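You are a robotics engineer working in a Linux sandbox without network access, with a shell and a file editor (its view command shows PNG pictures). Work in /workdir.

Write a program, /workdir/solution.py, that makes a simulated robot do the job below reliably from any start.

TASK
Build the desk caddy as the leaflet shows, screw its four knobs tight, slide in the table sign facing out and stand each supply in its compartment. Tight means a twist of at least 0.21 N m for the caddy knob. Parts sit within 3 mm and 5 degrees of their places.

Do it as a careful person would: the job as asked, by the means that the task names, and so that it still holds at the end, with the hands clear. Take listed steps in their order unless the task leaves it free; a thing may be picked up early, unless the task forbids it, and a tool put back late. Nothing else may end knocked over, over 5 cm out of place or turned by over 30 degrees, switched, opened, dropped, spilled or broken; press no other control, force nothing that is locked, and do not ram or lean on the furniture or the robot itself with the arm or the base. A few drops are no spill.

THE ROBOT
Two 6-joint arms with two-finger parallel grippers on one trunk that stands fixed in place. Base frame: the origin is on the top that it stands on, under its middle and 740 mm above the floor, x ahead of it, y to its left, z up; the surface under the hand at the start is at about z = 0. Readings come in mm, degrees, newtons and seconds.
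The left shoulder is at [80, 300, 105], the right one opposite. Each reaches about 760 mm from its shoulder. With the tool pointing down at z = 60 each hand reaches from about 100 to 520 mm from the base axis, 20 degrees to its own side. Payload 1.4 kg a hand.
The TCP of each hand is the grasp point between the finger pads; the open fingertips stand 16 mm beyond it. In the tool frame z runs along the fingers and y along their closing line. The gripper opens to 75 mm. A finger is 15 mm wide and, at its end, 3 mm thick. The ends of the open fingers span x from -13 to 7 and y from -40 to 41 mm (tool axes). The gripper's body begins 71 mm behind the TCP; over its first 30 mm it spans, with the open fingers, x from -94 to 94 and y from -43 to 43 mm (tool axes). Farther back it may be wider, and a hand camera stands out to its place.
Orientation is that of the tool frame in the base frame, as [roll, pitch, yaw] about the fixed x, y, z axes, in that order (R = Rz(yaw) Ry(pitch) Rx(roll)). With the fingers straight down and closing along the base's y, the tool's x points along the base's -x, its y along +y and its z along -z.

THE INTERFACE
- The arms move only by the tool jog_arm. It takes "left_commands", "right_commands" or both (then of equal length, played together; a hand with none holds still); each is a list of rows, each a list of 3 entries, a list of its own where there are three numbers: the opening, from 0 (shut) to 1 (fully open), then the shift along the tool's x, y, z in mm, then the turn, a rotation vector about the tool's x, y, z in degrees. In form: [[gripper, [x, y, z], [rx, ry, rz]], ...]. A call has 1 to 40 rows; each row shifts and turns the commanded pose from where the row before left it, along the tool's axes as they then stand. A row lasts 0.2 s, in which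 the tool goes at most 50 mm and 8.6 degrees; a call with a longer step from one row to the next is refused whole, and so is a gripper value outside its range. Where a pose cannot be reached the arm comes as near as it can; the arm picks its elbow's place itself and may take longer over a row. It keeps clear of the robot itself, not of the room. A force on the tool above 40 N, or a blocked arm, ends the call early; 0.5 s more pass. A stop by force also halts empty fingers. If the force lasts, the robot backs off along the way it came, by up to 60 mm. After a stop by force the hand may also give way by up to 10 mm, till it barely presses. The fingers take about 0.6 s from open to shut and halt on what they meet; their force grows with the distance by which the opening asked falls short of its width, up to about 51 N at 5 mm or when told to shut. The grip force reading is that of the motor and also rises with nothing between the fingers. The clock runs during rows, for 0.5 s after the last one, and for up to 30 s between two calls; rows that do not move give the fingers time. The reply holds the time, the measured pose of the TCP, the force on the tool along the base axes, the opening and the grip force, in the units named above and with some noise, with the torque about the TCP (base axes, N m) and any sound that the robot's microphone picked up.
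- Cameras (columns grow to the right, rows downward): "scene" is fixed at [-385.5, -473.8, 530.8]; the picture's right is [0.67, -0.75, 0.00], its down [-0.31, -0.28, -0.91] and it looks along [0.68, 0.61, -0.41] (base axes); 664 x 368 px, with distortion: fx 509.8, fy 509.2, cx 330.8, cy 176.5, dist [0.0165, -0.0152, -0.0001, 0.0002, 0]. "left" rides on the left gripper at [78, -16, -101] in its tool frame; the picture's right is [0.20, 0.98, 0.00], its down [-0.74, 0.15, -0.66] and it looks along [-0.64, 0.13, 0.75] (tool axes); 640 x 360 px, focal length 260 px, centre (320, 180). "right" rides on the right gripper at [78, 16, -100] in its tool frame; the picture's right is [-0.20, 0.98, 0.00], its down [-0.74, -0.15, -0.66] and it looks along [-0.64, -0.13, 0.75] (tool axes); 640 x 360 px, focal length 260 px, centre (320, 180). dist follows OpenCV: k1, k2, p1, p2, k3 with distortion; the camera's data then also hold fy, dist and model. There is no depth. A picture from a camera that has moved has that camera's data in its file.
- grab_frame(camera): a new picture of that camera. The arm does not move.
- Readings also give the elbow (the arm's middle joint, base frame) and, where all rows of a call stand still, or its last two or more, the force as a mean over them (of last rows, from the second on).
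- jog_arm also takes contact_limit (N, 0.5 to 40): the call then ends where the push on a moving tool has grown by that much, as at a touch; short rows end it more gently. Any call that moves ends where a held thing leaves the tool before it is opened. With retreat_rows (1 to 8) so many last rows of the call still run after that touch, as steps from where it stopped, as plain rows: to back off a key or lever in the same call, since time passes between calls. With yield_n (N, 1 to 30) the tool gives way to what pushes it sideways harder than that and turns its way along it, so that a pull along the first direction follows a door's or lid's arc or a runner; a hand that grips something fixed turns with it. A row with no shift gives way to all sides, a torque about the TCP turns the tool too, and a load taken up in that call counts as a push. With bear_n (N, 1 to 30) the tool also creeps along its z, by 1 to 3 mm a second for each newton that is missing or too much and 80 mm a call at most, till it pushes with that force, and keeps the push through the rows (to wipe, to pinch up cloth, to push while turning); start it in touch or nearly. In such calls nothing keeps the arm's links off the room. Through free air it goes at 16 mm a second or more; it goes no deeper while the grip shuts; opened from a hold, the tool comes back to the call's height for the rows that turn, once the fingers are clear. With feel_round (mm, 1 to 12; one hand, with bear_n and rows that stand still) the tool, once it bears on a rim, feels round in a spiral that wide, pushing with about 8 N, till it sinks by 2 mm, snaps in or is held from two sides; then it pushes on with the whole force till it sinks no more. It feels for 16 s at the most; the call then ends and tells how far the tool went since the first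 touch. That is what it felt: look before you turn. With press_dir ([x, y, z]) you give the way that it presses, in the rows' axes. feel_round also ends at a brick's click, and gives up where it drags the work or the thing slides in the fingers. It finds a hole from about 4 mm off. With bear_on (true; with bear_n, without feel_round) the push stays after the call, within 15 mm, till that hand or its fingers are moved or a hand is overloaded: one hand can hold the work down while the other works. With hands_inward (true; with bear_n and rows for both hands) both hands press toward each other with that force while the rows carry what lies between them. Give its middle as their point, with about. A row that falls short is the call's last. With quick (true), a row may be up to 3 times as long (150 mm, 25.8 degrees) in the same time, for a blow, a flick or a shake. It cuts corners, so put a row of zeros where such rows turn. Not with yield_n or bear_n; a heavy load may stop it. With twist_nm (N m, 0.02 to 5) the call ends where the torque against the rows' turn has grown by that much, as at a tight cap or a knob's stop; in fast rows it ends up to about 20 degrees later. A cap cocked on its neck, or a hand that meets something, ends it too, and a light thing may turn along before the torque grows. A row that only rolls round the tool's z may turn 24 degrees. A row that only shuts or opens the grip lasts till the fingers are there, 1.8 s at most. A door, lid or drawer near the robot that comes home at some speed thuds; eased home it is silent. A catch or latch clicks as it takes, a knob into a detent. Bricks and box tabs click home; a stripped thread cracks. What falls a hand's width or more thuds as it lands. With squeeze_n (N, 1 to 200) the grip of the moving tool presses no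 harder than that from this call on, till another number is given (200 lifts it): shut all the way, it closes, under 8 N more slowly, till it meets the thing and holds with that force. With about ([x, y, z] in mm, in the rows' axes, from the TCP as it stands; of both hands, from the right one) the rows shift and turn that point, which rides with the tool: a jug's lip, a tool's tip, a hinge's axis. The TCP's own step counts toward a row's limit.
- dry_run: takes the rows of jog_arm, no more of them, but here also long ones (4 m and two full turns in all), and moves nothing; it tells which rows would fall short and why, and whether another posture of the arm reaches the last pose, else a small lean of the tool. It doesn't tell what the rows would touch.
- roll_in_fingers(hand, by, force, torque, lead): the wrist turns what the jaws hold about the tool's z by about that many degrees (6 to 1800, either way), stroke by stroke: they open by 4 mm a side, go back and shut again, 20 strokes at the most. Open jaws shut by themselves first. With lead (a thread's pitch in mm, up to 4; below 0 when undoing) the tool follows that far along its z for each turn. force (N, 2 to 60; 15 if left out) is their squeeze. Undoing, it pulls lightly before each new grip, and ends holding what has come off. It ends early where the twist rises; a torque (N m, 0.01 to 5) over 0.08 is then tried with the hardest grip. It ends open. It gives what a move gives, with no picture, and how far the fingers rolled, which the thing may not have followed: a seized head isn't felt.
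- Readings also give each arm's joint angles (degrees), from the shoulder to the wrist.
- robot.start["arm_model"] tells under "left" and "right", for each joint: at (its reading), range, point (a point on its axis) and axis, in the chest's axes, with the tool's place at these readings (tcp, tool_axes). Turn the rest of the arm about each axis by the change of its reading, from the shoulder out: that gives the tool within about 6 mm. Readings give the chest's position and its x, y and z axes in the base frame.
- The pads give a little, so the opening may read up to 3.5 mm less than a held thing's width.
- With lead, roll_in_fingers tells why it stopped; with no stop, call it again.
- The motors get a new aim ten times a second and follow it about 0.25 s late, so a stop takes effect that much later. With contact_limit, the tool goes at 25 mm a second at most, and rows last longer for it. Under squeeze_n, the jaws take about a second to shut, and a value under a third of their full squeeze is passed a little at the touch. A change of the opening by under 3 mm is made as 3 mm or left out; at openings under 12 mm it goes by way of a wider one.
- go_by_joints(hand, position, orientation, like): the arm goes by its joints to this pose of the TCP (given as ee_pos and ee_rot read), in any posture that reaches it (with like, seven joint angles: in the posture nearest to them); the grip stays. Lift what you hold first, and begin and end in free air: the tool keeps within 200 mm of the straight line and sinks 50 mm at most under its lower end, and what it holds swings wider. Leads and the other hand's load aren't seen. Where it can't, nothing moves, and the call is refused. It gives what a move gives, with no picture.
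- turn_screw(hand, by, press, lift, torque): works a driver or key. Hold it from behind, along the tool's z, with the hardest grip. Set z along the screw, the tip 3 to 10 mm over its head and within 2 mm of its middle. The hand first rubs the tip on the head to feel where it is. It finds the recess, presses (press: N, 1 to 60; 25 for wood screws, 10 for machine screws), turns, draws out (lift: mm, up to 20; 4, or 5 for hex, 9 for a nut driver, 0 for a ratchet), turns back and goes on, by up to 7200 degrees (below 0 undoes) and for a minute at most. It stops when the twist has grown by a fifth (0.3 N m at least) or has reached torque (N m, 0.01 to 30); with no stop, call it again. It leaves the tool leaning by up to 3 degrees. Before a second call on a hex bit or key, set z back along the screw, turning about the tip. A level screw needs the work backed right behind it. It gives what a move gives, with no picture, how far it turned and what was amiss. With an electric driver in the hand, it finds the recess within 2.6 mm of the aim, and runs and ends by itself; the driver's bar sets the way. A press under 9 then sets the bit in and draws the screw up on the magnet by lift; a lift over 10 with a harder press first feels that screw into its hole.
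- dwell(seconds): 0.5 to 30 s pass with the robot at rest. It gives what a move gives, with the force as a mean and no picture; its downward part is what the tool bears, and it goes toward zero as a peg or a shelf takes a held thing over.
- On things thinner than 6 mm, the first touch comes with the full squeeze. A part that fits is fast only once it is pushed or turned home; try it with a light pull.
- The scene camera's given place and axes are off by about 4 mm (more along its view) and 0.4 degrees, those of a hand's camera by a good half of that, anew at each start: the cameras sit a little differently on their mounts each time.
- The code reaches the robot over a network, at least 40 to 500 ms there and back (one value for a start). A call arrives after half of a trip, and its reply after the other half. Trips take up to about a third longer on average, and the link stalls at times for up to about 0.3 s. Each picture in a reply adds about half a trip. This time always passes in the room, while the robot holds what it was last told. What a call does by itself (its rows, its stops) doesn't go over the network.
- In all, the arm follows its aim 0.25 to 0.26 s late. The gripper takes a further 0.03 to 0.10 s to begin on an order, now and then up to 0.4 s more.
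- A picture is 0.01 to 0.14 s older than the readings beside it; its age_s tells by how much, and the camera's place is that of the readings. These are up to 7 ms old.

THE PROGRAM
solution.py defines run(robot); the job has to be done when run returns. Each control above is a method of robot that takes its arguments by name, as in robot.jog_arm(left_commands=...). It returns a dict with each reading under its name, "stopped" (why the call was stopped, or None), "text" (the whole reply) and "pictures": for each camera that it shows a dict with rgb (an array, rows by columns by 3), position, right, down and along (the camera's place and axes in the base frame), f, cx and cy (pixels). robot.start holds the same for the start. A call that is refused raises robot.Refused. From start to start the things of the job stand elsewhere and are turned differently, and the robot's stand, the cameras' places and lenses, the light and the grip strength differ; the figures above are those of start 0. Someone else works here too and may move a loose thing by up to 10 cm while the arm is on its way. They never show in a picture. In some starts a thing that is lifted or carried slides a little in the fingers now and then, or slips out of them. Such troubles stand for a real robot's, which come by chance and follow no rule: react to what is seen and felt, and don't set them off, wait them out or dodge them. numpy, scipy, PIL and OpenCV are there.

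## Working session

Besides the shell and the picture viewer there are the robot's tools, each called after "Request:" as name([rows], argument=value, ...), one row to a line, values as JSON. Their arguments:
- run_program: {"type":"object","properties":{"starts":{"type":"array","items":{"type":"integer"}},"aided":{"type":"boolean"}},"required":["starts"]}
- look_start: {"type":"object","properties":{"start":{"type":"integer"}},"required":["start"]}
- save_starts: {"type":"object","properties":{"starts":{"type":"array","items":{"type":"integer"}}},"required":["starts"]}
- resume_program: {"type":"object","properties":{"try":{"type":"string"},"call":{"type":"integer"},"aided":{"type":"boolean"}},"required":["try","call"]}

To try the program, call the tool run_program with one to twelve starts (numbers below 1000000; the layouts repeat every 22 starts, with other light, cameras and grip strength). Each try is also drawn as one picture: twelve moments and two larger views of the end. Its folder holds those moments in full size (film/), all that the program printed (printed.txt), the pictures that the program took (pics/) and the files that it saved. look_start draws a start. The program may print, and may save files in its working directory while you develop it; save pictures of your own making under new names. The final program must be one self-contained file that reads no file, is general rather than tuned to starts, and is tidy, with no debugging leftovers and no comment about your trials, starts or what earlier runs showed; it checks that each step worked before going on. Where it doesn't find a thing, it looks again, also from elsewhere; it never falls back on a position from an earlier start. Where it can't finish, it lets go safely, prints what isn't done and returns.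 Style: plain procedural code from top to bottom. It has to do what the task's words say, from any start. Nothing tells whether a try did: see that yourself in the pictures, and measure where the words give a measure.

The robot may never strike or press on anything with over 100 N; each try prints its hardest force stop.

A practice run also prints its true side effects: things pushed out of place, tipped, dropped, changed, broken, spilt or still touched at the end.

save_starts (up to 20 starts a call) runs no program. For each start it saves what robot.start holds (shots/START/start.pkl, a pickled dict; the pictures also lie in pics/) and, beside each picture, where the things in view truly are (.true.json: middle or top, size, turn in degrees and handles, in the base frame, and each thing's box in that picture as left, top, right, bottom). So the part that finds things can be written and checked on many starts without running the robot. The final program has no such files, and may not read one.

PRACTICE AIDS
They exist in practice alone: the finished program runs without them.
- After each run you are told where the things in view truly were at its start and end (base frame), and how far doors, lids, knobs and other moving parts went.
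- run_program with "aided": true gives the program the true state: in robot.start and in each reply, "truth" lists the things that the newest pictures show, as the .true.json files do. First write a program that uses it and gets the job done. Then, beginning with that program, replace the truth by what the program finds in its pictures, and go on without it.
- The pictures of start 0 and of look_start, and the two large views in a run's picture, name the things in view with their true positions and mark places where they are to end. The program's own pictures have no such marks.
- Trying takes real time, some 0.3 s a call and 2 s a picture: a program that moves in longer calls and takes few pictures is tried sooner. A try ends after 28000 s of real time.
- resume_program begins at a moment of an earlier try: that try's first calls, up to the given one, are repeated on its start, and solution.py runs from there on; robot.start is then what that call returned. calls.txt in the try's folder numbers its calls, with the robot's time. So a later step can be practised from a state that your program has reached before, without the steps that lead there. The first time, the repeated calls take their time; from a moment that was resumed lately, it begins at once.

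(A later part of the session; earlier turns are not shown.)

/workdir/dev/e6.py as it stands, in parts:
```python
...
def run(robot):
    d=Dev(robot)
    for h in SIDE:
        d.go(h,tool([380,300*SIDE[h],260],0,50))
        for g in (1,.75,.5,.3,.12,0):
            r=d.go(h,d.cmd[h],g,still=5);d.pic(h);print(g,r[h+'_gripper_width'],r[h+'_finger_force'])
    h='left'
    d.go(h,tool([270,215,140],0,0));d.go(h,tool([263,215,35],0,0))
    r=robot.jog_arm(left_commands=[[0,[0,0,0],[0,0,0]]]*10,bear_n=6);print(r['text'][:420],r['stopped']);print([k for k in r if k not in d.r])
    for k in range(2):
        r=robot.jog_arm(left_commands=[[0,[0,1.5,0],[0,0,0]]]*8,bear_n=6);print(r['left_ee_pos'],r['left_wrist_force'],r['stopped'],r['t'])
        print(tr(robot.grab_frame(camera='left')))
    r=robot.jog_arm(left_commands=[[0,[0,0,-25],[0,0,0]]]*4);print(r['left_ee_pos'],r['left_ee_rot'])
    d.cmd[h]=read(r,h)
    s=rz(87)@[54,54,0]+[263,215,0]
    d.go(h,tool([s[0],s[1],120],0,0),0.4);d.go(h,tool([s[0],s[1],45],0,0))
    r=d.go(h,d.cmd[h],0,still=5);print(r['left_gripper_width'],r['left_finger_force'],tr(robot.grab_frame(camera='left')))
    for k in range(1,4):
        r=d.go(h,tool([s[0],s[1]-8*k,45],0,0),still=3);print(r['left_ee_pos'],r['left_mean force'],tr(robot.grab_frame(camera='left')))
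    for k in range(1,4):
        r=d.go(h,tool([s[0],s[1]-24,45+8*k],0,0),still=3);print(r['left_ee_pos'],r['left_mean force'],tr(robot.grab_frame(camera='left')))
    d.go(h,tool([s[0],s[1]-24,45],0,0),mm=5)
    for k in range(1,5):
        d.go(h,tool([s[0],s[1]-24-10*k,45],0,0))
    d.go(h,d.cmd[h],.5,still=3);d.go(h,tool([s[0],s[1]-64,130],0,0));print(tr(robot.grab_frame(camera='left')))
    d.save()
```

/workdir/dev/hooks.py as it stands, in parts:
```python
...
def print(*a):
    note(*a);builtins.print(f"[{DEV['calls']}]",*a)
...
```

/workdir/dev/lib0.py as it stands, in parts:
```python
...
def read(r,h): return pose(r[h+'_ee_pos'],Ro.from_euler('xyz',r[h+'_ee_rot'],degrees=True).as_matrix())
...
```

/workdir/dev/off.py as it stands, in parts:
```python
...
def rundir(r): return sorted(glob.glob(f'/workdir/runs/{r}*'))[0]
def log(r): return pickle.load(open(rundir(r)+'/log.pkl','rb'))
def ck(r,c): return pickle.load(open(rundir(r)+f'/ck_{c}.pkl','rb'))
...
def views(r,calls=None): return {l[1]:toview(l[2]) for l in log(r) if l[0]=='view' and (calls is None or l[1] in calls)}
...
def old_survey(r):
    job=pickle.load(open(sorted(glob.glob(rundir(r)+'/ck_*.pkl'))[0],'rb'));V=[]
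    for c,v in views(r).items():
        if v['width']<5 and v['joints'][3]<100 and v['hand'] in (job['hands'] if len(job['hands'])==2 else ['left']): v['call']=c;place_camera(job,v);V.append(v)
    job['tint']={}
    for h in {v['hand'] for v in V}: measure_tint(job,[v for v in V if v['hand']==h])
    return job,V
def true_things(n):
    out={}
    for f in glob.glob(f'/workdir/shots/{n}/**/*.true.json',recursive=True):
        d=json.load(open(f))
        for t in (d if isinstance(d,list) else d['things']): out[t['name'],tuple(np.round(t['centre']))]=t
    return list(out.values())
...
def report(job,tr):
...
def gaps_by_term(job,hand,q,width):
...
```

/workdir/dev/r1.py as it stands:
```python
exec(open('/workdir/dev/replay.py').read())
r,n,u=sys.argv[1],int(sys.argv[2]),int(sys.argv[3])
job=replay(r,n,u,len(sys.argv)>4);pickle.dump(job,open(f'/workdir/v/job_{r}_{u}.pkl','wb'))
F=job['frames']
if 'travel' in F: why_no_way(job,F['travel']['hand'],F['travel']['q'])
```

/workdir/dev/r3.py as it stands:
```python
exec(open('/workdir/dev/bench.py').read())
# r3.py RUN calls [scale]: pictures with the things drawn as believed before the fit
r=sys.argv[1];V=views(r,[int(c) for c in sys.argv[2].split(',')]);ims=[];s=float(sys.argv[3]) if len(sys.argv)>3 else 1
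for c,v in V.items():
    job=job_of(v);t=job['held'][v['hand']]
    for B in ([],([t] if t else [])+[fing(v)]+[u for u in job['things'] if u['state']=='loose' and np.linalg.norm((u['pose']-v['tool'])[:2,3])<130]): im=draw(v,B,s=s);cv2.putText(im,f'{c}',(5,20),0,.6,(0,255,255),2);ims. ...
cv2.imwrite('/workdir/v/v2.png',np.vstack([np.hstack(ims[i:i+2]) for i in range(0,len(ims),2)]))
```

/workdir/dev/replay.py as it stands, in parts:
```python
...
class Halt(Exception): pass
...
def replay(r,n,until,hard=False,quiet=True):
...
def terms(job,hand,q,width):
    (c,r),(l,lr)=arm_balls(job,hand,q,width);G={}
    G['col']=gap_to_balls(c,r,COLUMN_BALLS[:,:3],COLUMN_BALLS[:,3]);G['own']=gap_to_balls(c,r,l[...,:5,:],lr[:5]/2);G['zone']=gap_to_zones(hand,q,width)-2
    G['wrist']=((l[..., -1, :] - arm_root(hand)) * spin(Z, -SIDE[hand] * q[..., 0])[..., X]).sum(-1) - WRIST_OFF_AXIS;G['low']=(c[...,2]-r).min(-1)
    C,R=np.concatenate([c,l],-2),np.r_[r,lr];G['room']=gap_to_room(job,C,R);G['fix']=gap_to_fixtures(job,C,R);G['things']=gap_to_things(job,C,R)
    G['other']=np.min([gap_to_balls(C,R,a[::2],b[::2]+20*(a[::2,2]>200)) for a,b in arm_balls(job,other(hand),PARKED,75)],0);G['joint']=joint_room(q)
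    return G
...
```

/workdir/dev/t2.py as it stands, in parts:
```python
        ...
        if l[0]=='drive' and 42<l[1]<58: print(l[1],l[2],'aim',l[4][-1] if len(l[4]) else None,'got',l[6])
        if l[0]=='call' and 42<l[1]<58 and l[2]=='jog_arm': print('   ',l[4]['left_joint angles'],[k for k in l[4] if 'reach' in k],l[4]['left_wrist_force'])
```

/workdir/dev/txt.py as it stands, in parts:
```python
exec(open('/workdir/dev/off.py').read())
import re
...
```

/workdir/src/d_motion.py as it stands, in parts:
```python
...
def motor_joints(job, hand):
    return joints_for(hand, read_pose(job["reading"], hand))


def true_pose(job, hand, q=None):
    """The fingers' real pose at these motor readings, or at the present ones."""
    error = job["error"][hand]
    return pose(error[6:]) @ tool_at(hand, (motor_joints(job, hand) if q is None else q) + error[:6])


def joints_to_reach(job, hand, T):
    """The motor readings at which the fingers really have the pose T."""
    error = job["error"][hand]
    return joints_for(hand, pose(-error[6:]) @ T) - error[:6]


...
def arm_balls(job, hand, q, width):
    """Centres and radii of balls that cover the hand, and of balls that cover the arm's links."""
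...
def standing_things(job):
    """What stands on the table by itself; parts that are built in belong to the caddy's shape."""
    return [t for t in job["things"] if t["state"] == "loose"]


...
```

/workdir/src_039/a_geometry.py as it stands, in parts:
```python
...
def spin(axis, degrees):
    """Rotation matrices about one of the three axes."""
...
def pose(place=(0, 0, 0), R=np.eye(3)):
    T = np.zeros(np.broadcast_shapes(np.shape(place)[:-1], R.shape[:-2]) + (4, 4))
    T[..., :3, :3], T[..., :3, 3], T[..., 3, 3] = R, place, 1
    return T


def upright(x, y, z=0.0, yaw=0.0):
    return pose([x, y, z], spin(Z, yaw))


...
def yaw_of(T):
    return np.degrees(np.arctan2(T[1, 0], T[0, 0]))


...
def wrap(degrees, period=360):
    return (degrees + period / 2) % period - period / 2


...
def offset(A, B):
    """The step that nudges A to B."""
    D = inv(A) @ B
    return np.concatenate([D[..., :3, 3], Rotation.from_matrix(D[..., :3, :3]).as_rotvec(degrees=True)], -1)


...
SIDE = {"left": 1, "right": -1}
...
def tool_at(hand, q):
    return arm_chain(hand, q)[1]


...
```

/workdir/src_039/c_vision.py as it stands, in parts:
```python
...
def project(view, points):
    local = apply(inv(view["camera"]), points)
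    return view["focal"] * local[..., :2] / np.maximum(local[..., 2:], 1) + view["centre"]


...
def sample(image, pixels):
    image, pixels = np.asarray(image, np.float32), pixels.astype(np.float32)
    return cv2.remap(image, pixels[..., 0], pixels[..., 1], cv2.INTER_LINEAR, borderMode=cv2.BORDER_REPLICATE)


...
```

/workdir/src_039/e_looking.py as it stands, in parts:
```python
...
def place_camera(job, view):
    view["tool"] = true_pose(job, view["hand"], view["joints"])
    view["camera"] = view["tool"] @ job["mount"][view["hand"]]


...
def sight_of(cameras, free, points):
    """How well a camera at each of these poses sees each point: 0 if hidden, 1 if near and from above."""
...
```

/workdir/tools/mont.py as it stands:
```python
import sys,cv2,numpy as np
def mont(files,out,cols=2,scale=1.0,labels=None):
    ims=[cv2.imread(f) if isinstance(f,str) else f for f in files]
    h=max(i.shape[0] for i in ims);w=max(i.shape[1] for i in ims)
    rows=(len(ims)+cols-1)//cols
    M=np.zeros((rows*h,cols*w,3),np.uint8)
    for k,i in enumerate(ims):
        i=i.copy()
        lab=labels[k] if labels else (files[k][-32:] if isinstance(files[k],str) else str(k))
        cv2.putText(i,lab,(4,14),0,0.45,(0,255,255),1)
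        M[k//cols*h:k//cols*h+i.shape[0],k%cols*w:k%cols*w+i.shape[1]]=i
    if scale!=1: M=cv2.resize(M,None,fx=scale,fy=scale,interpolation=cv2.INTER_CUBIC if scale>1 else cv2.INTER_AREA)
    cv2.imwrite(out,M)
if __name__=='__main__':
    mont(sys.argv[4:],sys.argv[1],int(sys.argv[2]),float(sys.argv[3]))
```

```bash
cd /workdir; cat > /tmp/q.py <<'E'
exec(open('/workdir/dev/off.py').read())
for l in log('040_start269'):
    if l[0]=='call' and l[1] in (209,210,211,304,305,306,308,320,321,322,315,316,317): 
        t=l[4]['text'];print(l[1],l[2],t[:330].replace('\n',' ') if l[2]=='dry_run' else (l[4]['left_wrist_force'],l[4]['left_joint angles'],l[4]['left_ee_pos']))
E
python3 /tmp/q.py; python3 dev/r3.py 040_start269 314 1.2
```

```text
209 dry_run left hand would fall short: row 26, 27, 28, 29, 30, 31, 32, 33 (row 26: joint 4 at its end (1 is at the shoulder); short by 9.0 mm and 4.0 degrees; another posture of the arm reaches the last pose)
210 dry_run left hand would fall short: row 21 (row 21: joint 4 at its end (1 is at the shoulder); short by 4.0 mm and 2.0 degrees; another posture of the arm reaches the last pose)
211 dry_run left hand would fall short: row 34 (row 34: joint 4 at its end (1 is at the shoulder); short by 8.0 mm and 2.0 degrees; another posture of the arm reaches the last pose)
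304 dry_run left hand would fall short: row 18 (row 18: joint 4 at its end (1 is at the shoulder); short by 6.0 mm and 3.0 degrees; another posture of the arm reaches the last pose)
305 dry_run left hand would fall short: row 12, 13, 28, 29 (row 12: the arm would meet the robot's body; short by 9.0 mm and 6.0 degrees; another posture of the arm reaches the last pose)
306 dry_run left hand would fall short: row 10 (row 10: joint 4 at its end (1 is at the shoulder); short by 10.0 mm and 2.0 degrees; another posture of the arm reaches the last pose)
308 dry_run left hand would fall short: row 15 (row 15: joint 4 at its end (1 is at the shoulder); short by 11.0 mm and 4.0 degrees; another posture of the arm reaches the last pose)
315 jog_arm ([1.1, 3.9, 15.9], [10.3, 6.7, 0.0, 127.2, 83.0, 89.7, 0.2], [147.9, 283.3, 74.9])
316 jog_arm ([3.9, 6.1, 24.9], [10.3, 8.1, 0.0, 127.3, 83.4, 89.7, 0.2], [145.3, 283.5, 74.6])
317 jog_arm ([8.9, 5.1, 33.9], [10.4, 8.4, 0.0, 127.4, 83.1, 89.6, 0.1], [145.7, 283.0, 72.8])
320 dry_run left hand would fall short: row 15 (row 15: joint 4 at its end (1 is at the shoulder); short by 5.0 mm and 4.0 degrees; another posture of the arm reaches the last pose)
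321 dry_run left hand would fall short: row 19, 23, 25, 32 (row 19: joint 4 at its end (1 is at the shoulder); short by 25.0 mm and 6.0 degrees; another posture of the arm reaches the last pose)
322 dry_run left hand would fall short: row 5 (row 5: joint 4 at its end (1 is at the shoulder); short by 5.0 mm and 3.0 degrees; another posture of the arm reaches the last pose)
```

View /workdir/v/v2.png

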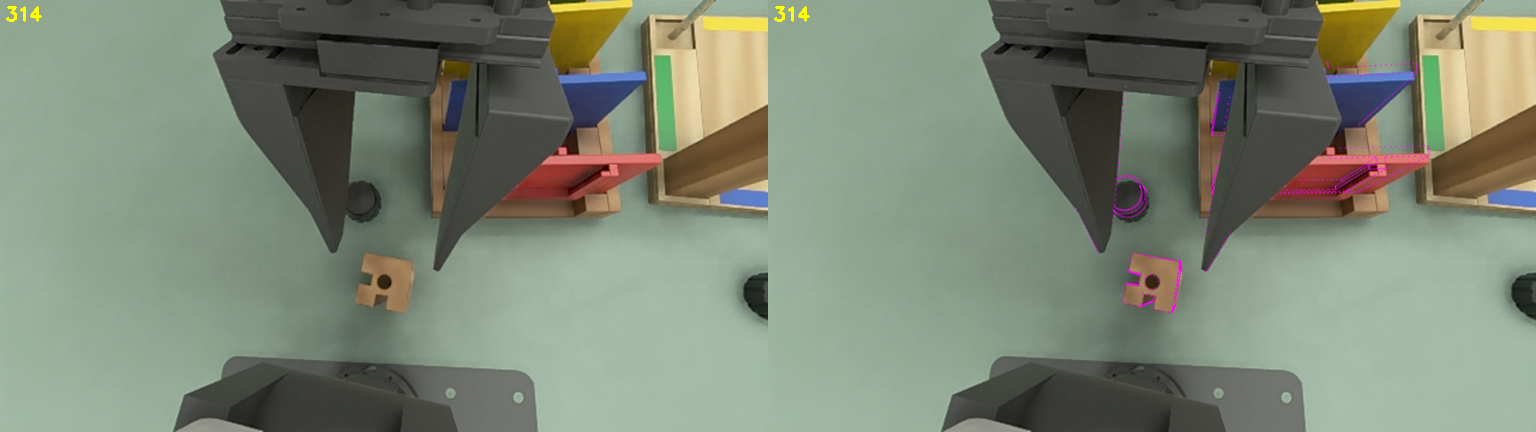

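```bash
cd /workdir; SRC=src_039 python3 dev/r1.py 040_start269 307 317 2>&1 | tail -1 | cut -c1-200; cat > /tmp/q.py <<'E'
exec(open('/workdir/dev/replay.py').read())
job=pickle.load(open('/workdir/v/job_040_start269_317.pkl','rb'))
for t in standing_things(job): print(t['name'],t['pose'][:3,3].round(),end='; ')
print();F=job['frames']['reach_round'];h='left'
print('err',job['error'][h])
for nm,q in (('now',motor_joints(job,h)),('goal',joints_to_reach(job,h,F['at'])),('aim',job['aim'][h])):
    print(nm,q,true_pose(job,h,q)[:3,3],gaps_by_term(job,h,q,44),{k:round(float(v[0]),1) for k,v in terms(job,h,q[None],44).items()})
c,r=arm_balls(job,h,motor_joints(job,h)[None],44)[0];print(np.c_[c[0],r][30:].round())
for l in log('040_start269'):
    if l[0]=='call' and l[1] in (313,315,316,317): print(l[1],l[4]['left_wrist_force'],l[4]['left_moment'])
E
python3 /tmp/q.py; ls runs/040_start269 runs/040_start269/film | head -40; grep -i "blue wall\|red wall" runs/040_start269/*.txt | grep -v notes | head
```

```text
halt 317 the hand does not settle over the post ['f', 'advance', 'relay', 'take', 'reach_round']
caddy [244.  40.   1.]; glue bottle [ 340. -174.    0.]; crayon tube [ 236. -293.    0.]; glue stick [ 349. -283.    0.]; pencil tube [ 104. -180.    0.]; red wall [190. 203.   5.]; yellow wall [277. 202.   5.]; green wall [320. 201.   5.]; blue wall [234. 202.   5.]; upper divider [ 279. -162.    5.]; lower divider [ 238. -155.    5.]; table sign [ 173. -160.    5.]; post [127. 286.  -1.]; knob [126.  58.   0.]; knob [188. 310.   0.]; knob [368.  28.   0.]; knob [ 362. -112.    0.]; 
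err [ 0.52  0.26  0.49  2.79 -1.13 -0.1  -0.03  1.26 -1.71]
now [ 10.43   8.44 127.39  83.06  89.62   0.1 ] [135.05 282.25  79.91] [(-14.5, 'self'), (5.5, 'hand', 27, 'red wall'), (8.0, 'hand', 1, 'post'), (9.0, 'hand', 30, 'blue wall'), (10.0, 'link', 0, 'post')] {'col': 27.7, 'own': 7.5, 'zone': 9.4, 'wrist': 156.7, 'low': 65.3, 'room': 344.1, 'fix': 227.2, 'things': 5.5, 'other': 478.8, 'joint': 4.9}
goal [ 10.63   9.31 128.81  80.15  90.72   0.95] [135.42 284.52  68.78] [(-18.8, 'self'), (-2.4, 'hand', 27, 'red wall'), (-1.2, 'hand', 30, 'blue wall'), (8.5, 'hand', 15, 'post'), (10.0, 'link', 0, 'post')] {'col': 29.9, 'own': 3.2, 'zone': 5.5, 'wrist': 155.6, 'low': 54.7, 'room': 345.9, 'fix': 227.2, 'things': -2.4, 'other': 478.7, 'joint': 7.9}
aim [ 11.52  12.84 132.15  73.63  92.68   2.55] [132.37 288.5   43.11] [(-22.1, 'hand', 30, 'blue wall'), (-21.3, 'self'), (-15.5, 'hand', 29, 'red wall'), (4.3, 'hand', 19, 'post'), (5.5, 'hand', 36, 'yellow wall')] {'col': 25.3, 'own': 0.7, 'zone': 2.8, 'wrist': 152.4, 'low': 27.9, 'room': 349.6, 'fix': 226.9, 'things': -22.1, 'other': 478.2, 'joint': 14.4}
[[242. 244.  99.  24.]
 [249. 283.  99.  24.]
 [219. 248. 121.  24.]
 [226. 287. 120.  24.]
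 [195. 253. 144.  24.]
 [201. 292. 143.  24.]
 [250. 263. 142.  45.]
 [181. 276. 190.  16.]
 [144. 267. 221.  28.]]
313 [3.7, -0.1, 0.9] [0.01, 0.04, -0.03]
315 [1.1, 3.9, 15.9] [-0.91, -1.61, 0.65]
316 [3.9, 6.1, 24.9] [-1.48, -2.51, 0.78]
317 [8.9, 5.1, 33.9] [-1.93, -3.04, 0.86]
runs/040_start269:
calls.txt
ck_170.pkl
ck_190.pkl
ck_208.pkl
ck_212.pkl
ck_231.pkl
ck_250.pkl
ck_268.pkl
ck_290.pkl
ck_303.pkl
ck_307.pkl
ck_318.pkl
ck_319.pkl
ck_323.pkl
ck_324.pkl
ck_325.pkl
ck_326.pkl
film
film.png
log.pkl
notes.txt
pics
printed.txt
solution.py

runs/040_start269/film:
00_0s.png
01_21s.png
02_49s.png
03_78s.png
04_103s.png
05_136s.png
06_194s.png
07_249s.png
08_309s.png
09_420s.png
10_522s.png
11_630s.png
runs/040_start269/printed.txt:[333] Not done: glue bottle, crayon tube, glue stick, pencil tube, red wall, yellow wall, green wall, blue wall, upper divider, lower divider, table sign, post, knob, knob, knob, knob
```

Request:
save_starts(starts=[269,281,282,267,284])

```text
shots/269: start.pkl, pics/000_scene.true.json, pics/000_right.true.json, pics/000_left.true.json
shots/281: start.pkl, pics/000_scene.true.json, pics/000_right.true.json, pics/000_left.true.json
shots/282: start.pkl, pics/000_scene.true.json, pics/000_right.true.json, pics/000_left.true.json
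shots/267: start.pkl, pics/000_scene.true.json, pics/000_right.true.json, pics/000_left.true.json
shots/284: start.pkl, pics/000_scene.true.json, pics/000_right.true.json, pics/000_left.true.json
```

```bash
cd /workdir; cat > /tmp/q.py <<'E'
exec(open('/workdir/dev/off.py').read())
for n in (269,281,282,267,284):
    r=f'040_start{n}';job=ck(r,min(int(f.split('_')[-1][:-4]) for f in glob.glob(rundir(r)+'/ck_*.pkl')))
    print(n,job['error']['left'],job['error']['right']);report(job,true_things(n))
print([(t['name'],np.round(t['centre'][:2]).tolist()) for t in true_things(269) if 'post' in t['name'] or 'wall' in t['name']])
print([(t['name'],np.round(t['centre'][:2]).tolist()) for t in true_things(5) if 'post' in t['name'] or 'wall' in t['name']])
E
python3 /tmp/q.py
```

```text
269 [ 0.52  0.26  0.49  2.79 -1.13 -0.1  -0.03  1.26 -1.71] [ 0.32  0.83 -0.65  5.08  1.59 -0.26  0.03 -1.26 -5.23]
  ? knob [126.14  58.4 ]
  ? knob [187.52 310.46]
  ? knob [368.42  28.28]
  ? knob [ 362.03 -112.07]
  frame [15.89  1.87  0.33] median 2.3
281 [ 1.5   0.24 -0.07 -1.2  -0.05  0.99 -0.61  4.42  0.99] [-2.26  1.15  0.69  2.91 -2.19  1.42  0.61 -4.42  2.2 ]
  ? crayon tube [ 127.28 -241.04]
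  frame [ 3.4  -4.54  1.6 ] median 3.1
  OFF knob [164.59  -1.32] [236.0, -67.0, 7.0] 95 0 [0.]
  OFF knob [185.63 103.95] [236.0, -67.0, 7.0] 179 0 [0.]
  OFF knob [ 373.05 -419.34] [236.0, -67.0, 7.0] 378 0 [0.]
282 [ 1.    0.38 -1.02  3.18  1.47  0.1  -0.15  0.83 -6.28] [ 0.1   1.23 -0.82  3.89 -0.42 -3.    0.15 -0.83 -0.14]
  ? knob [  0.98 404.66]
  ? knob [206.65 189.45]
  ? knob [327.59 424.73]
  ? knob [338.07 364.94]
  frame [11.29 -3.77  0.37] median 2.6
267 [-0.98 -0.23  0.15  1.16  0.59 -1.66  0.42  1.01 -1.38] [ 1.54  0.28  0.73 -3.31  0.22  2.49 -0.42 -1.01 -0.73]
  ? blue wall [242.05 412.18]
  frame [-4.81  0.72 -1.63] median 2.9
  OFF lower divider [258.72  40.23] [255.0, 45.0, 35.0] 11 0 [0.]
  OFF post [240.37 554.75] [160.0, 550.0, 33.0] 91 14 [ 0.   -0.36 -0.47 -0.11]
  OFF knob [362.37 324.84] [386.0, 383.0, 7.0] 71 0 [0.]
  OFF knob [291.2  -95.45] [364.0, 20.0, 7.0] 147 0 [0.]
284 [-0.72  0.88  0.38  2.37 -0.64 -0.41  0.26  1.32 -1.01] [ 0.82  0.23 -0.65  1.45 -0.65 -0.1  -0.26 -1.32 -4.26]
  ? pencil tube [ 133.96 -401.93]
  frame [ 8.    0.39 -0.75] median 2.0
  OFF knob [ 511.97 -370.34] [74.0, -122.0, 7.0] 509 0 [0.]
  OFF knob [326.05 -30.26] [74.0, -122.0, 7.0] 274 0 [0.]
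  OFF knob [ 112.01 -503.88] [74.0, -122.0, 7.0] 385 0 [0.]
[('corner post', [252.0, 331.0]), ('corner post', [448.0, 265.0]), ('corner post', [145.0, 286.0]), ('corner post', [155.0, 411.0]), ('red caddy wall', [203.0, 205.0]), ('yellow caddy wall', [294.0, 205.0]), ('green caddy wall', [338.0, 205.0]), ('blue caddy wall', [250.0, 205.0])]
[('corner post', [252.0, 331.0]), ('corner post', [448.0, 265.0]), ('corner post', [145.0, 286.0]), ('corner post', [155.0, 411.0]), ('red caddy wall', [203.0, 205.0]), ('yellow caddy wall', [294.0, 205.0]), ('green caddy wall', [338.0, 205.0]), ('blue caddy wall', [250.0, 205.0])]
```

```bash
cd /workdir; cat > /tmp/q.py <<'E'
exec(open('/workdir/dev/off.py').read())
ims=[]
for n in (269,282,284,281,267):
    r=f'040_start{n}';c0=min(int(f.split('_')[-1][:-4]) for f in glob.glob(rundir(r)+'/ck_*.pkl'));job=ck(r,c0)
    V=[v for c,v in views(r,range(c0+160)).items()]
    for v in V: place_camera(job,v)
    row=[]
    for hand in SIDE:
        xs,ys=np.arange(200,-10,-.6),np.arange(130,-130,-.6)+300*SIDE[hand];P=np.stack(np.meshgrid(xs,ys,[5.],indexing='ij'),-1)[:,:,0]
        M=np.array([(100,300*SIDE[hand]+y,5.) for y in (-90,-50,0,50,90)]);v=max([v for v in V if v['hand']==hand],key=lambda v:sight_of(v['camera'],v['free'],M).sum())
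        im=sample(v['rgb'],project(v,P))[...,::-1].astype(np.uint8).copy()
        for x in (60,80,100,120): cv2.line(im,(0,int((200-x)/.6)),(25,int((200-x)/.6)),(0,255,255),1);cv2.line(im,(400,int((200-x)/.6)),(433,int((200-x)/.6)),(0,255,255),1)
        cv2.line(im,(0,int(100/.6)),(433,int(100/.6)),(0,0,255),1);cv2.putText(im,f'{n} {hand}',(5,20),0,.6,(0,255,255),2);row.append(im)
    ims.append(np.vstack(row))
cv2.imwrite('/workdir/v/v2.png',cv2.resize(np.hstack(ims),None,fx=.85,fy=.85))
E
python3 /tmp/q.py
```

```text
(no output)
```

View /workdir/v/v2.png

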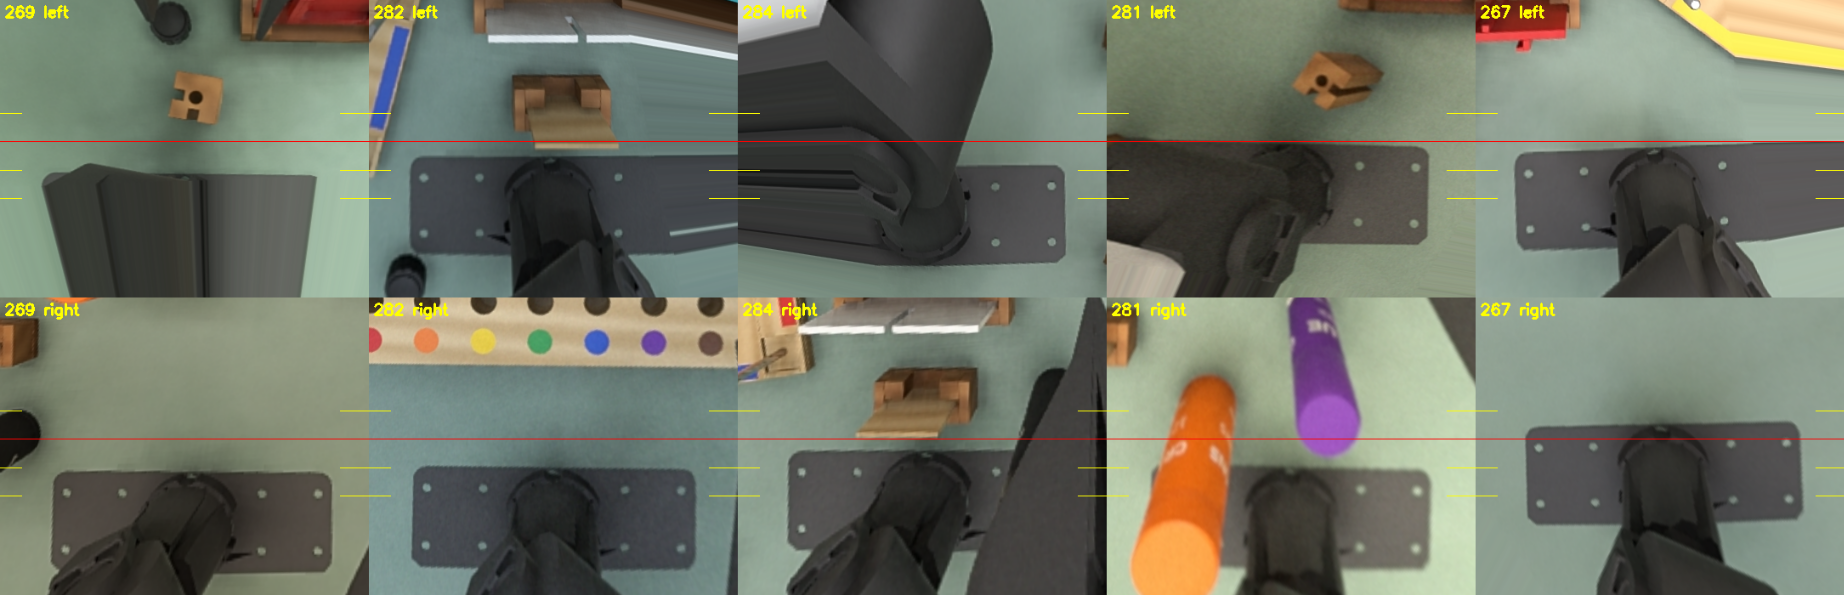

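```bash
cd /workdir; cat src/f_survey.py | sed -n 30,77p; cat > dev/s1.py <<'E'
exec(open('/workdir/dev/replay.py').read())
out={};old=solve_errors
def solve_errors(job,s): old(job,s);out[r]=(list(s),job['caddy']['pose'],dict(job['error']),dict(job['mount']))
def map_room(*a): raise Halt()
for r in sys.argv[2:]:
    try: replay(r,0,9999)
    except Exception as e: print(r,'fail',repr(e))
pickle.dump(out,open(sys.argv[1],'wb'))
E
(SRC=src_039 python3 dev/s1.py v/sa.pkl 040_start269 040_start281 040_start282 040_start267 2>&1 | cut -c1-150 &  SRC=src_039 python3 dev/s1.py v/sb.pkl 040_start284 040_start271 040_start272 040_start283 2>&1 | cut -c1-150; wait)
```

```text
            scores = np.reshape(stripes, (4, -1, 3, 3)).max(3).mean((0, 2))
            scores *= seen_at(view, view["like"][WOOD], apply(poses, inner)).mean(1)
            guesses.append((scores.max() * sight[near[scores.argmax() // 36]] ** 0.2, poses[scores.argmax()], view))
    return sorted(guesses, key=lambda guess: -guess[0])


def nearest_hands(job, place):
    return sorted(job["hands"], key=lambda hand: np.linalg.norm(arm_root(hand) - place))


def places_near(hand, radius):
    places = table_places(45).reshape(-1, 3)
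    return places[(np.linalg.norm(places - arm_root(hand), axis=1) < radius) & (places[:, X] < 560)]


def get_bearings(job):
    """Looks over the table with both hands, finds the base and calibrates on it; returns the views."""
    views, sightings, open_views, job["hands"] = [], [], {}, list(SIDE)
    for hand in SIDE:
        set_opening(job, hand, 75)
        open_views[hand] = [look(job, hand)]
        park(job, hand)
        open_views[hand].append(look(job, hand))
        set_opening(job, hand, 0)
    for _ in range(3):
        for hand in SIDE:
            views += look_over(job, hand, places_near(hand, 680), 8, [v for v in views if v["hand"] == hand])
            measure_tint(job, [v for v in views + open_views[hand] if v["hand"] == hand])
            measure_mount(job, open_views[hand])
        for view in views:
            place_camera(job, view)
        for score, job["caddy"]["pose"], view in base_guesses(views)[:6]:
            note("base guess", score, job["caddy"]["pose"][:2, 3], yaw_of(job["caddy"]["pose"]))
            if sight_base(job, view, sightings, 18):
                break
        if sightings:
            break
    else:
        raise RuntimeError("the base is nowhere to be seen")
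    job["caddy"]["state"] = "loose"
    for hand in nearest_hands(job, job["caddy"]["pose"][:3, 3]):
        if not calibrate(job, hand, sightings, views):
            job["hands"].remove(hand)
    for view in views:
        place_camera(job, view)
    return [view for view in views if view["hand"] in job["hands"]]


halt 114  ['replay', 'attempt', 'attempt', 'f', 'survey', 'map_room']
halt 116  ['replay', 'attempt', 'attempt', 'f', 'survey', 'map_room']
halt 119  ['replay', 'attempt', 'attempt', 'f', 'survey', 'map_room']
halt 116  ['replay', 'attempt', 'attempt', 'f', 'survey', 'map_room']
halt 114  ['replay', 'attempt', 'attempt', 'f', 'survey', 'map_room']
halt 114  ['replay', 'attempt', 'attempt', 'f', 'survey', 'map_room']
halt 114  ['replay', 'attempt', 'attempt', 'f', 'survey', 'map_room']
halt 116  ['replay', 'attempt', 'attempt', 'f', 'survey', 'map_room']
```

Request:
save_starts(starts=[271,272,283])

```text
shots/271: start.pkl, pics/000_scene.true.json, pics/000_right.true.json, pics/000_left.true.json
shots/272: start.pkl, pics/000_scene.true.json, pics/000_right.true.json, pics/000_left.true.json
shots/283: start.pkl, pics/000_scene.true.json, pics/000_right.true.json, pics/000_left.true.json
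```

```bash
cd /workdir; cat > dev/s2.py <<'E'
exec(open('/workdir/dev/off.py').read())
D={**pickle.load(open('/workdir/v/sa.pkl','rb')),**pickle.load(open('/workdir/v/sb.pkl','rb'))}
HOME=np.array([0.5,25.5,75,80,90,0.])
def mA(h,q,e): return pose(e[6:9])@tool_at(h,q+e[:6])
def mB(h,q,e):
    T=tool_at(h,q+e[:6]);T[...,:3,3]=tool_at(h,q)[...,:3,3]+e[6:9];return T
def mC(h,q,e): return pose(e[6:9])@tool_at(h,q+e[:6])@pose(e[9:12])
def mD(h,q,e):
    q=np.asarray(q);return pose(e[6:9]+spin(Z,-SIDE[h]*q[...,0])[...,X]*e[9])@tool_at(h,q+e[:6])
def mE(h,q,e):
    q=np.asarray(q);R=spin(Z,-SIDE[h]*q[...,0])@spin(Y,q[...,1]+q[...,2]+q[...,3]-180);return pose(e[6:9]+R@e[9:12])@tool_at(h,q+e[:6])
def mF(h,q,e): return pose(e[6:9],Rotation.from_rotvec([e[9],e[10],0],degrees=True).as_matrix())@tool_at(h,q+e[:6])
def mG(h,q,e): return pose(e[6:9])@tool_at(h,q+e[:6])@pose(e[9:12],Rotation.from_rotvec([e[12],e[13],0],degrees=True).as_matrix())
def solve(S,base,m,pri,truth=None):
    n=len(pri);Q={h:np.array([s[1] for s in S if s[0]==h]) for h in SIDE};M={h:np.array([s[2] for s in S if s[0]==h]) for h in SIDE};N={h:np.array([s[3] for s in S if s[0]==h])[:,None]*[0.7,0.7,0.7,0.25,0.25,0.2] for h in SIDE}
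    def f(x):
        B=upright(x[-3],x[-2],0,x[-1]);r=[(offset(B,m(h,Q[h],x[i*n:i*n+n])@M[h])/N[h]).ravel() for i,h in enumerate(SIDE)]
        return np.r_[r[0],r[1],x[:2*n]/np.tile(pri,2),[] if truth is None else (x[-3:]-truth)/[.5,.5,.5]]
    R=least_squares(f,np.r_[np.zeros(2*n),base[:2,3],yaw_of(base)],loss='soft_l1',f_scale=2);k=6*len(S);return R.x,(R.fun[:k]**2).sum(),k
J=[3]*6
if __name__=='__main__':
  for nm,m,pri in (('A',mA,J+[4]*3),('A20',mA,J+[20]*3),('B',mB,J+[4]*3),('C',mC,J+[4]*3+[10]*3),('D',mD,J+[4]*3+[15]),('E',mE,J+[4]*3+[15]*3),('F',mF,J+[4]*3+[2]*2),('G',mG,J+[4]*3+[10]*3+[3]*2)):
    print(nm)
    for r,(S,base,err,mount) in D.items():
        t=[t for t in true_things(r.split('start')[1]) if 'base' in t['name']]
        if not t: continue
        t=t[0];tr=np.r_[t['centre'][:2],yaw_of(base)+wrap(t['yaw']-yaw_of(base),90)]
        x,c,k=solve(S,base,m,pri);x2,c2,_=solve(S,base,m,pri,tr)
        print(' ',r[-3:],f'chi {c:5.0f}/{k} with truth {c2:5.0f}','base off',(x[-3:]-tr).round(1),x2[:2*len(pri)].round(1) if nm in('A20','C','D') else '')
E
python3 dev/s2.py
```

```text
A
  269 chi   135/102 with truth   136 base off [-15.5  -2.9  -0.8] 
  281 chi   124/102 with truth   126 base off [-2.8 -5.4 -2.1] 
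  282 chi  1137/102 with truth  1138 base off [-7.6  1.6 -0.8] 
  267 chi   685/102 with truth   685 base off [-1.4  5.9  1.4] 
  284 chi   142/102 with truth   142 base off [-7.   1.8  0.2] 
  271 chi    96/102 with truth    96 base off [5.2 7.1 1.4] 
  272 chi   139/102 with truth   139 base off [ 1.   0.3 -0.9] 
  283 chi   102/102 with truth   102 base off [5.9 2.4 1.1] 
A20
  269 chi   134/102 with truth   134 base off [-15.4  -2.8  -0.7] [-0.2  0.3  0.4  2.9 -1.1 -0.1 11.6  1.9 -2.2  1.   0.8 -1.2  5.5  1.6 -0.3 19.1 -0.5 -7.5]
  281 chi   122/102 with truth   122 base off [-3.9  0.3 -1. ] [-0.5  0.3  0.  -1.3 -0.   1.  -6.8 -0.1  1.5 -0.2  1.2  1.   2.5 -2.2  1.5 15.9 -9.8  4.2]
  282 chi  1134/102 with truth  1135 base off [-9.7  2.2 -0.5] [ 0.4  0.5 -1.4  3.5  1.5  0.1  9.2 -1.8 -7.9  0.7  1.3 -0.8  3.8 -0.4 -3.  15.8 -3.9 -0.1]
  267 chi   685/102 with truth   685 base off [1.4 3.7 0.7] [  0.4  -0.2  -0.    1.3   0.6  -1.7   3.8  -0.9  -2.    0.2   0.3   0.6  -3.2   0.2   2.5 -11.   -3.   -1.3]
  284 chi   141/102 with truth   141 base off [-8.   0.6 -0.2] [-0.5  0.9  0.3  2.5 -0.6 -0.4  9.   0.1 -1.5  0.6  0.3 -1.   1.7 -0.7 -0.1  5.9 -2.5 -5.5]
  271 chi    95/102 with truth    95 base off [4.3 6.  1. ] [ 1.   0.5 -1.4  3.2  3.9 -0.8  4.9 -5.4 -7.6 -0.3 -0.1  0.  -2.3 -0.9 -2.8 -9.5  0.2  0.7]
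  272 chi   139/102 with truth   139 base off [ 1.3  0.7 -0.7] [-0.5  0.9 -0.1 -0.5 -0.  -4.4 -6.7 -1.3 -0.2  0.4 -0.1  1.1 -0.9 -0.7 -0.4  2.6 -2.3  2. ]
  283 chi   102/102 with truth   102 base off [ 8.7 -0.3  0.4] [  0.    0.2  -0.6  -0.3  -0.9  -1.7  -4.   -0.1  -1.6   0.4   0.4  -0.9  -3.4   1.8  -2.  -15.5   3.   -1.5]
B
  269 chi   554/102 with truth   554 base off [-8.9  1.  -0.1] 
  281 chi   287/102 with truth   288 base off [-3.3  7.7 -0.2] 
  282 chi  1293/102 with truth  1299 base off [-2.5  6.7 -1.3] 
  267 chi   787/102 with truth   787 base off [ 3.1 -2.5 -0. ] 
  284 chi   292/102 with truth   293 base off [-5.6 -2.3 -0.8] 
  271 chi   293/102 with truth   293 base off [-0.4 -2.8  0.2] 
  272 chi   174/102 with truth   175 base off [ 2.   2.  -1.4] 
  283 chi   198/102 with truth   198 base off [ 5.2 -6.2  1.1] 
C
  269 chi   115/102 with truth   118 base off [-15.7  -3.3  -0.5] [-0.5  0.1  0.5  2.8 -1.2 -0.2 11.7  0.8 -3.6 -0.9  0.6 -2.1  0.7  0.7  1.2  3.5  1.6 -0.7 16.4  1.9 -2.   2.  -2.1 -4.9]
  281 chi    93/102 with truth    96 base off [-5.8 -9.1 -2.5] [ 0.3  0.   0.4 -1.4 -0.1  1.  -2.3  2.1  0.5 -0.7  1.3 -2.2 -1.   1.3  0.9  2.6 -1.9  1.3 13.6 -0.9  0.   4.  -2.5 -6.1]
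  282 chi  1126/102 with truth  1127 base off [-9.   0.1 -0.8] [ 1.1  0.2 -0.6  3.   1.4  0.1  7.6  1.  -7.3  0.1  0.3 -2.7 -0.3  1.3 -0.6  3.7 -0.4 -3.   2.4 -0.6 -0.2  1.2  0.3 -1.6]
  267 chi   662/102 with truth   662 base off [-1.6  5.6  1.5] [-0.  -0.2 -1.4  2.7  0.7 -1.6  3.2 -1.5 -1.3 -4.1  0.8  5.5  0.7  0.1  1.  -3.3  0.2  2.4 -5.4 -2.8 -1.6 -0.7 -0.3 -1.6]
  284 chi   115/102 with truth   116 base off [-7.6  0.7  0.2] [-0.7  0.8 -0.2  3.  -0.5 -0.4  5.9  1.9 -1.5 -4.   1.   2.9  0.8  0.1 -0.5  1.4 -0.8 -0.1  7.  -3.5 -3.4 -1.2 -0.7  0.3]
  271 chi    84/102 with truth    84 base off [4.1 6.3 1.2] [ 0.8  0.6 -0.7  2.4  3.9 -0.8  2.6 -5.1 -4.1 -0.3  0.5 -0.1  0.2 -0.4  0.8 -2.8 -0.8 -2.6 -6.7 -0.2  0.3 -0.2  0.9 -3.3]
  272 chi    94/102 with truth    94 base off [ 0.7  3.  -0.7] [ 0.2 -0.   1.5 -1.2  0.3 -4.1 -2.3 -5.4 -1.6 -0.6 -0.6 -4.8 -0.1 -0.   0.7 -0.6 -0.7 -0.5  0.6 -0.8 -0.7  0.1 -1.1 -1.3]
  283 chi    79/102 with truth    80 base off [4.4 3.1 1.1] [-0.2 -0.   0.6 -1.2 -0.8 -1.3 -2.7 -0.5  0.1 -0.5 -0.6 -3.7  1.3  0.6 -1.4 -3.1  1.9 -1.8 -7.7 -2.  -2.1 -2.2 -1.4 -0.3]
D
  269 chi   134/102 with truth   135 base off [-15.4  -2.6  -0.8] [-0.3  0.6  0.2  2.7 -1.2 -0.2 11.1  1.3 -1.9 -1.9  0.9  0.7 -0.8  5.4  1.6 -0.4 17.2 -0.8 -6.2  2.2]
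  281 chi   121/102 with truth   125 base off [-3.  -5.9 -2.2] [ 0.4  0.2 -0.1 -1.2 -0.   1.  -2.9  3.9  1.   0.  -1.3  1.5  1.   2.2 -2.2  1.3  9.3 -3.7  4.6 -3.7]
  282 chi  1135/102 with truth  1136 base off [-7.2  1.2 -0.9] [ 1.2  0.2 -1.   3.4  1.4  0.2  6.2 -0.4 -6.7  1.5 -0.3  1.4 -0.8  3.6 -0.4 -3.1  2.3 -0.8  0.3 -2.2]
  267 chi   678/102 with truth   679 base off [-1.3  6.5  1.5] [-0.1  0.1  0.   0.9  0.6 -1.7  3.  -2.1 -1.1 -1.7  0.8 -0.1  1.  -3.2  0.3  2.5 -6.2 -4.4 -1.2  2.1]
  284 chi   133/102 with truth   133 base off [-7.   0.1  0.2] [-0.8  0.6  0.4  2.7 -0.6 -0.4  5.4  2.3 -2.3  5.2  0.8  0.6 -0.9  1.2 -0.7 -0.2  6.7 -2.9 -3.9 -2.9]
  271 chi    89/102 with truth    90 base off [4.8 9.3 1.6] [ 0.8  0.9 -0.9  2.2  4.  -0.7  3.8 -7.7 -3.3 -4.5  0.  -0.4  0.1 -2.1 -0.9 -2.8 -8.7 -0.9  0.3  1.6]
  272 chi   106/102 with truth   107 base off [ 1.6 -1.6 -1.1] [ 0.1 -0.6  1.1 -0.2  0.3 -4.3 -4.8  2.6 -2.7 10.7 -0.  -0.1  0.8 -0.7 -0.7 -0.4  0.8 -1.4  1.   0.1]
  283 chi   100/102 with truth   100 base off [5.6 1.7 1.1] [-0.6  0.6 -0.4 -1.  -0.9 -1.6 -4.2 -2.3  0.  -3.2  1.2  0.5 -0.9 -3.6  1.8 -2.  -7.8  1.7 -0.7 -2.3]
E
  269 chi   125/102 with truth   126 base off [-16.9  -2.3  -0.9] 
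  281 chi    86/102 with truth    86 base off [-3.2 -5.2 -1.9] 
  282 chi  1105/102 with truth  1113 base off [-8.6  2.7 -0.9] 
  267 chi   681/102 with truth   681 base off [-1.3  6.   1.3] 
  284 chi   132/102 with truth   134 base off [-7.7  1.4  0.4] 
  271 chi    88/102 with truth    88 base off [4.4 7.8 1.7] 
  272 chi   128/102 with truth   128 base off [ 1.7 -0.4 -1.1] 
  283 chi    88/102 with truth    89 base off [5.  1.8 1.2] 
F
  269 chi    52/102 with truth    53 base off [-17.5  -3.   -0.8] 
  281 chi    68/102 with truth    69 base off [-5.4 -5.6 -2.3] 
  282 chi  1115/102 with truth  1117 base off [-9.4  3.  -0.7] 
  267 chi   671/102 with truth   671 base off [-2.   6.1  1.1] 
  284 chi    66/102 with truth    67 base off [-8.4  1.4  0.6] 
  271 chi    51/102 with truth    51 base off [3.4 8.8 1.7] 
  272 chi    80/102 with truth    80 base off [-1.2 -0.4 -0.6] 
  283 chi    57/102 with truth    57 base off [4.8 2.2 1.1] 
G
  269 chi    76/102 with truth    77 base off [-14.5  -2.9  -0.5] 
  281 chi    61/102 with truth    62 base off [-5.5 -9.8 -2.7] 
  282 chi  1114/102 with truth  1117 base off [-8.4  0.  -1. ] 
  267 chi   668/102 with truth   668 base off [-1.4  6.2  1.3] 
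  284 chi    80/102 with truth    81 base off [-6.  -0.2  0. ] 
  271 chi    64/102 with truth    64 base off [5.2 5.4 1.3] 
  272 chi    42/102 with truth    42 base off [ 2.1  2.7 -0.7] 
  283 chi    47/102 with truth    48 base off [5.2 2.6 1. ] 
```

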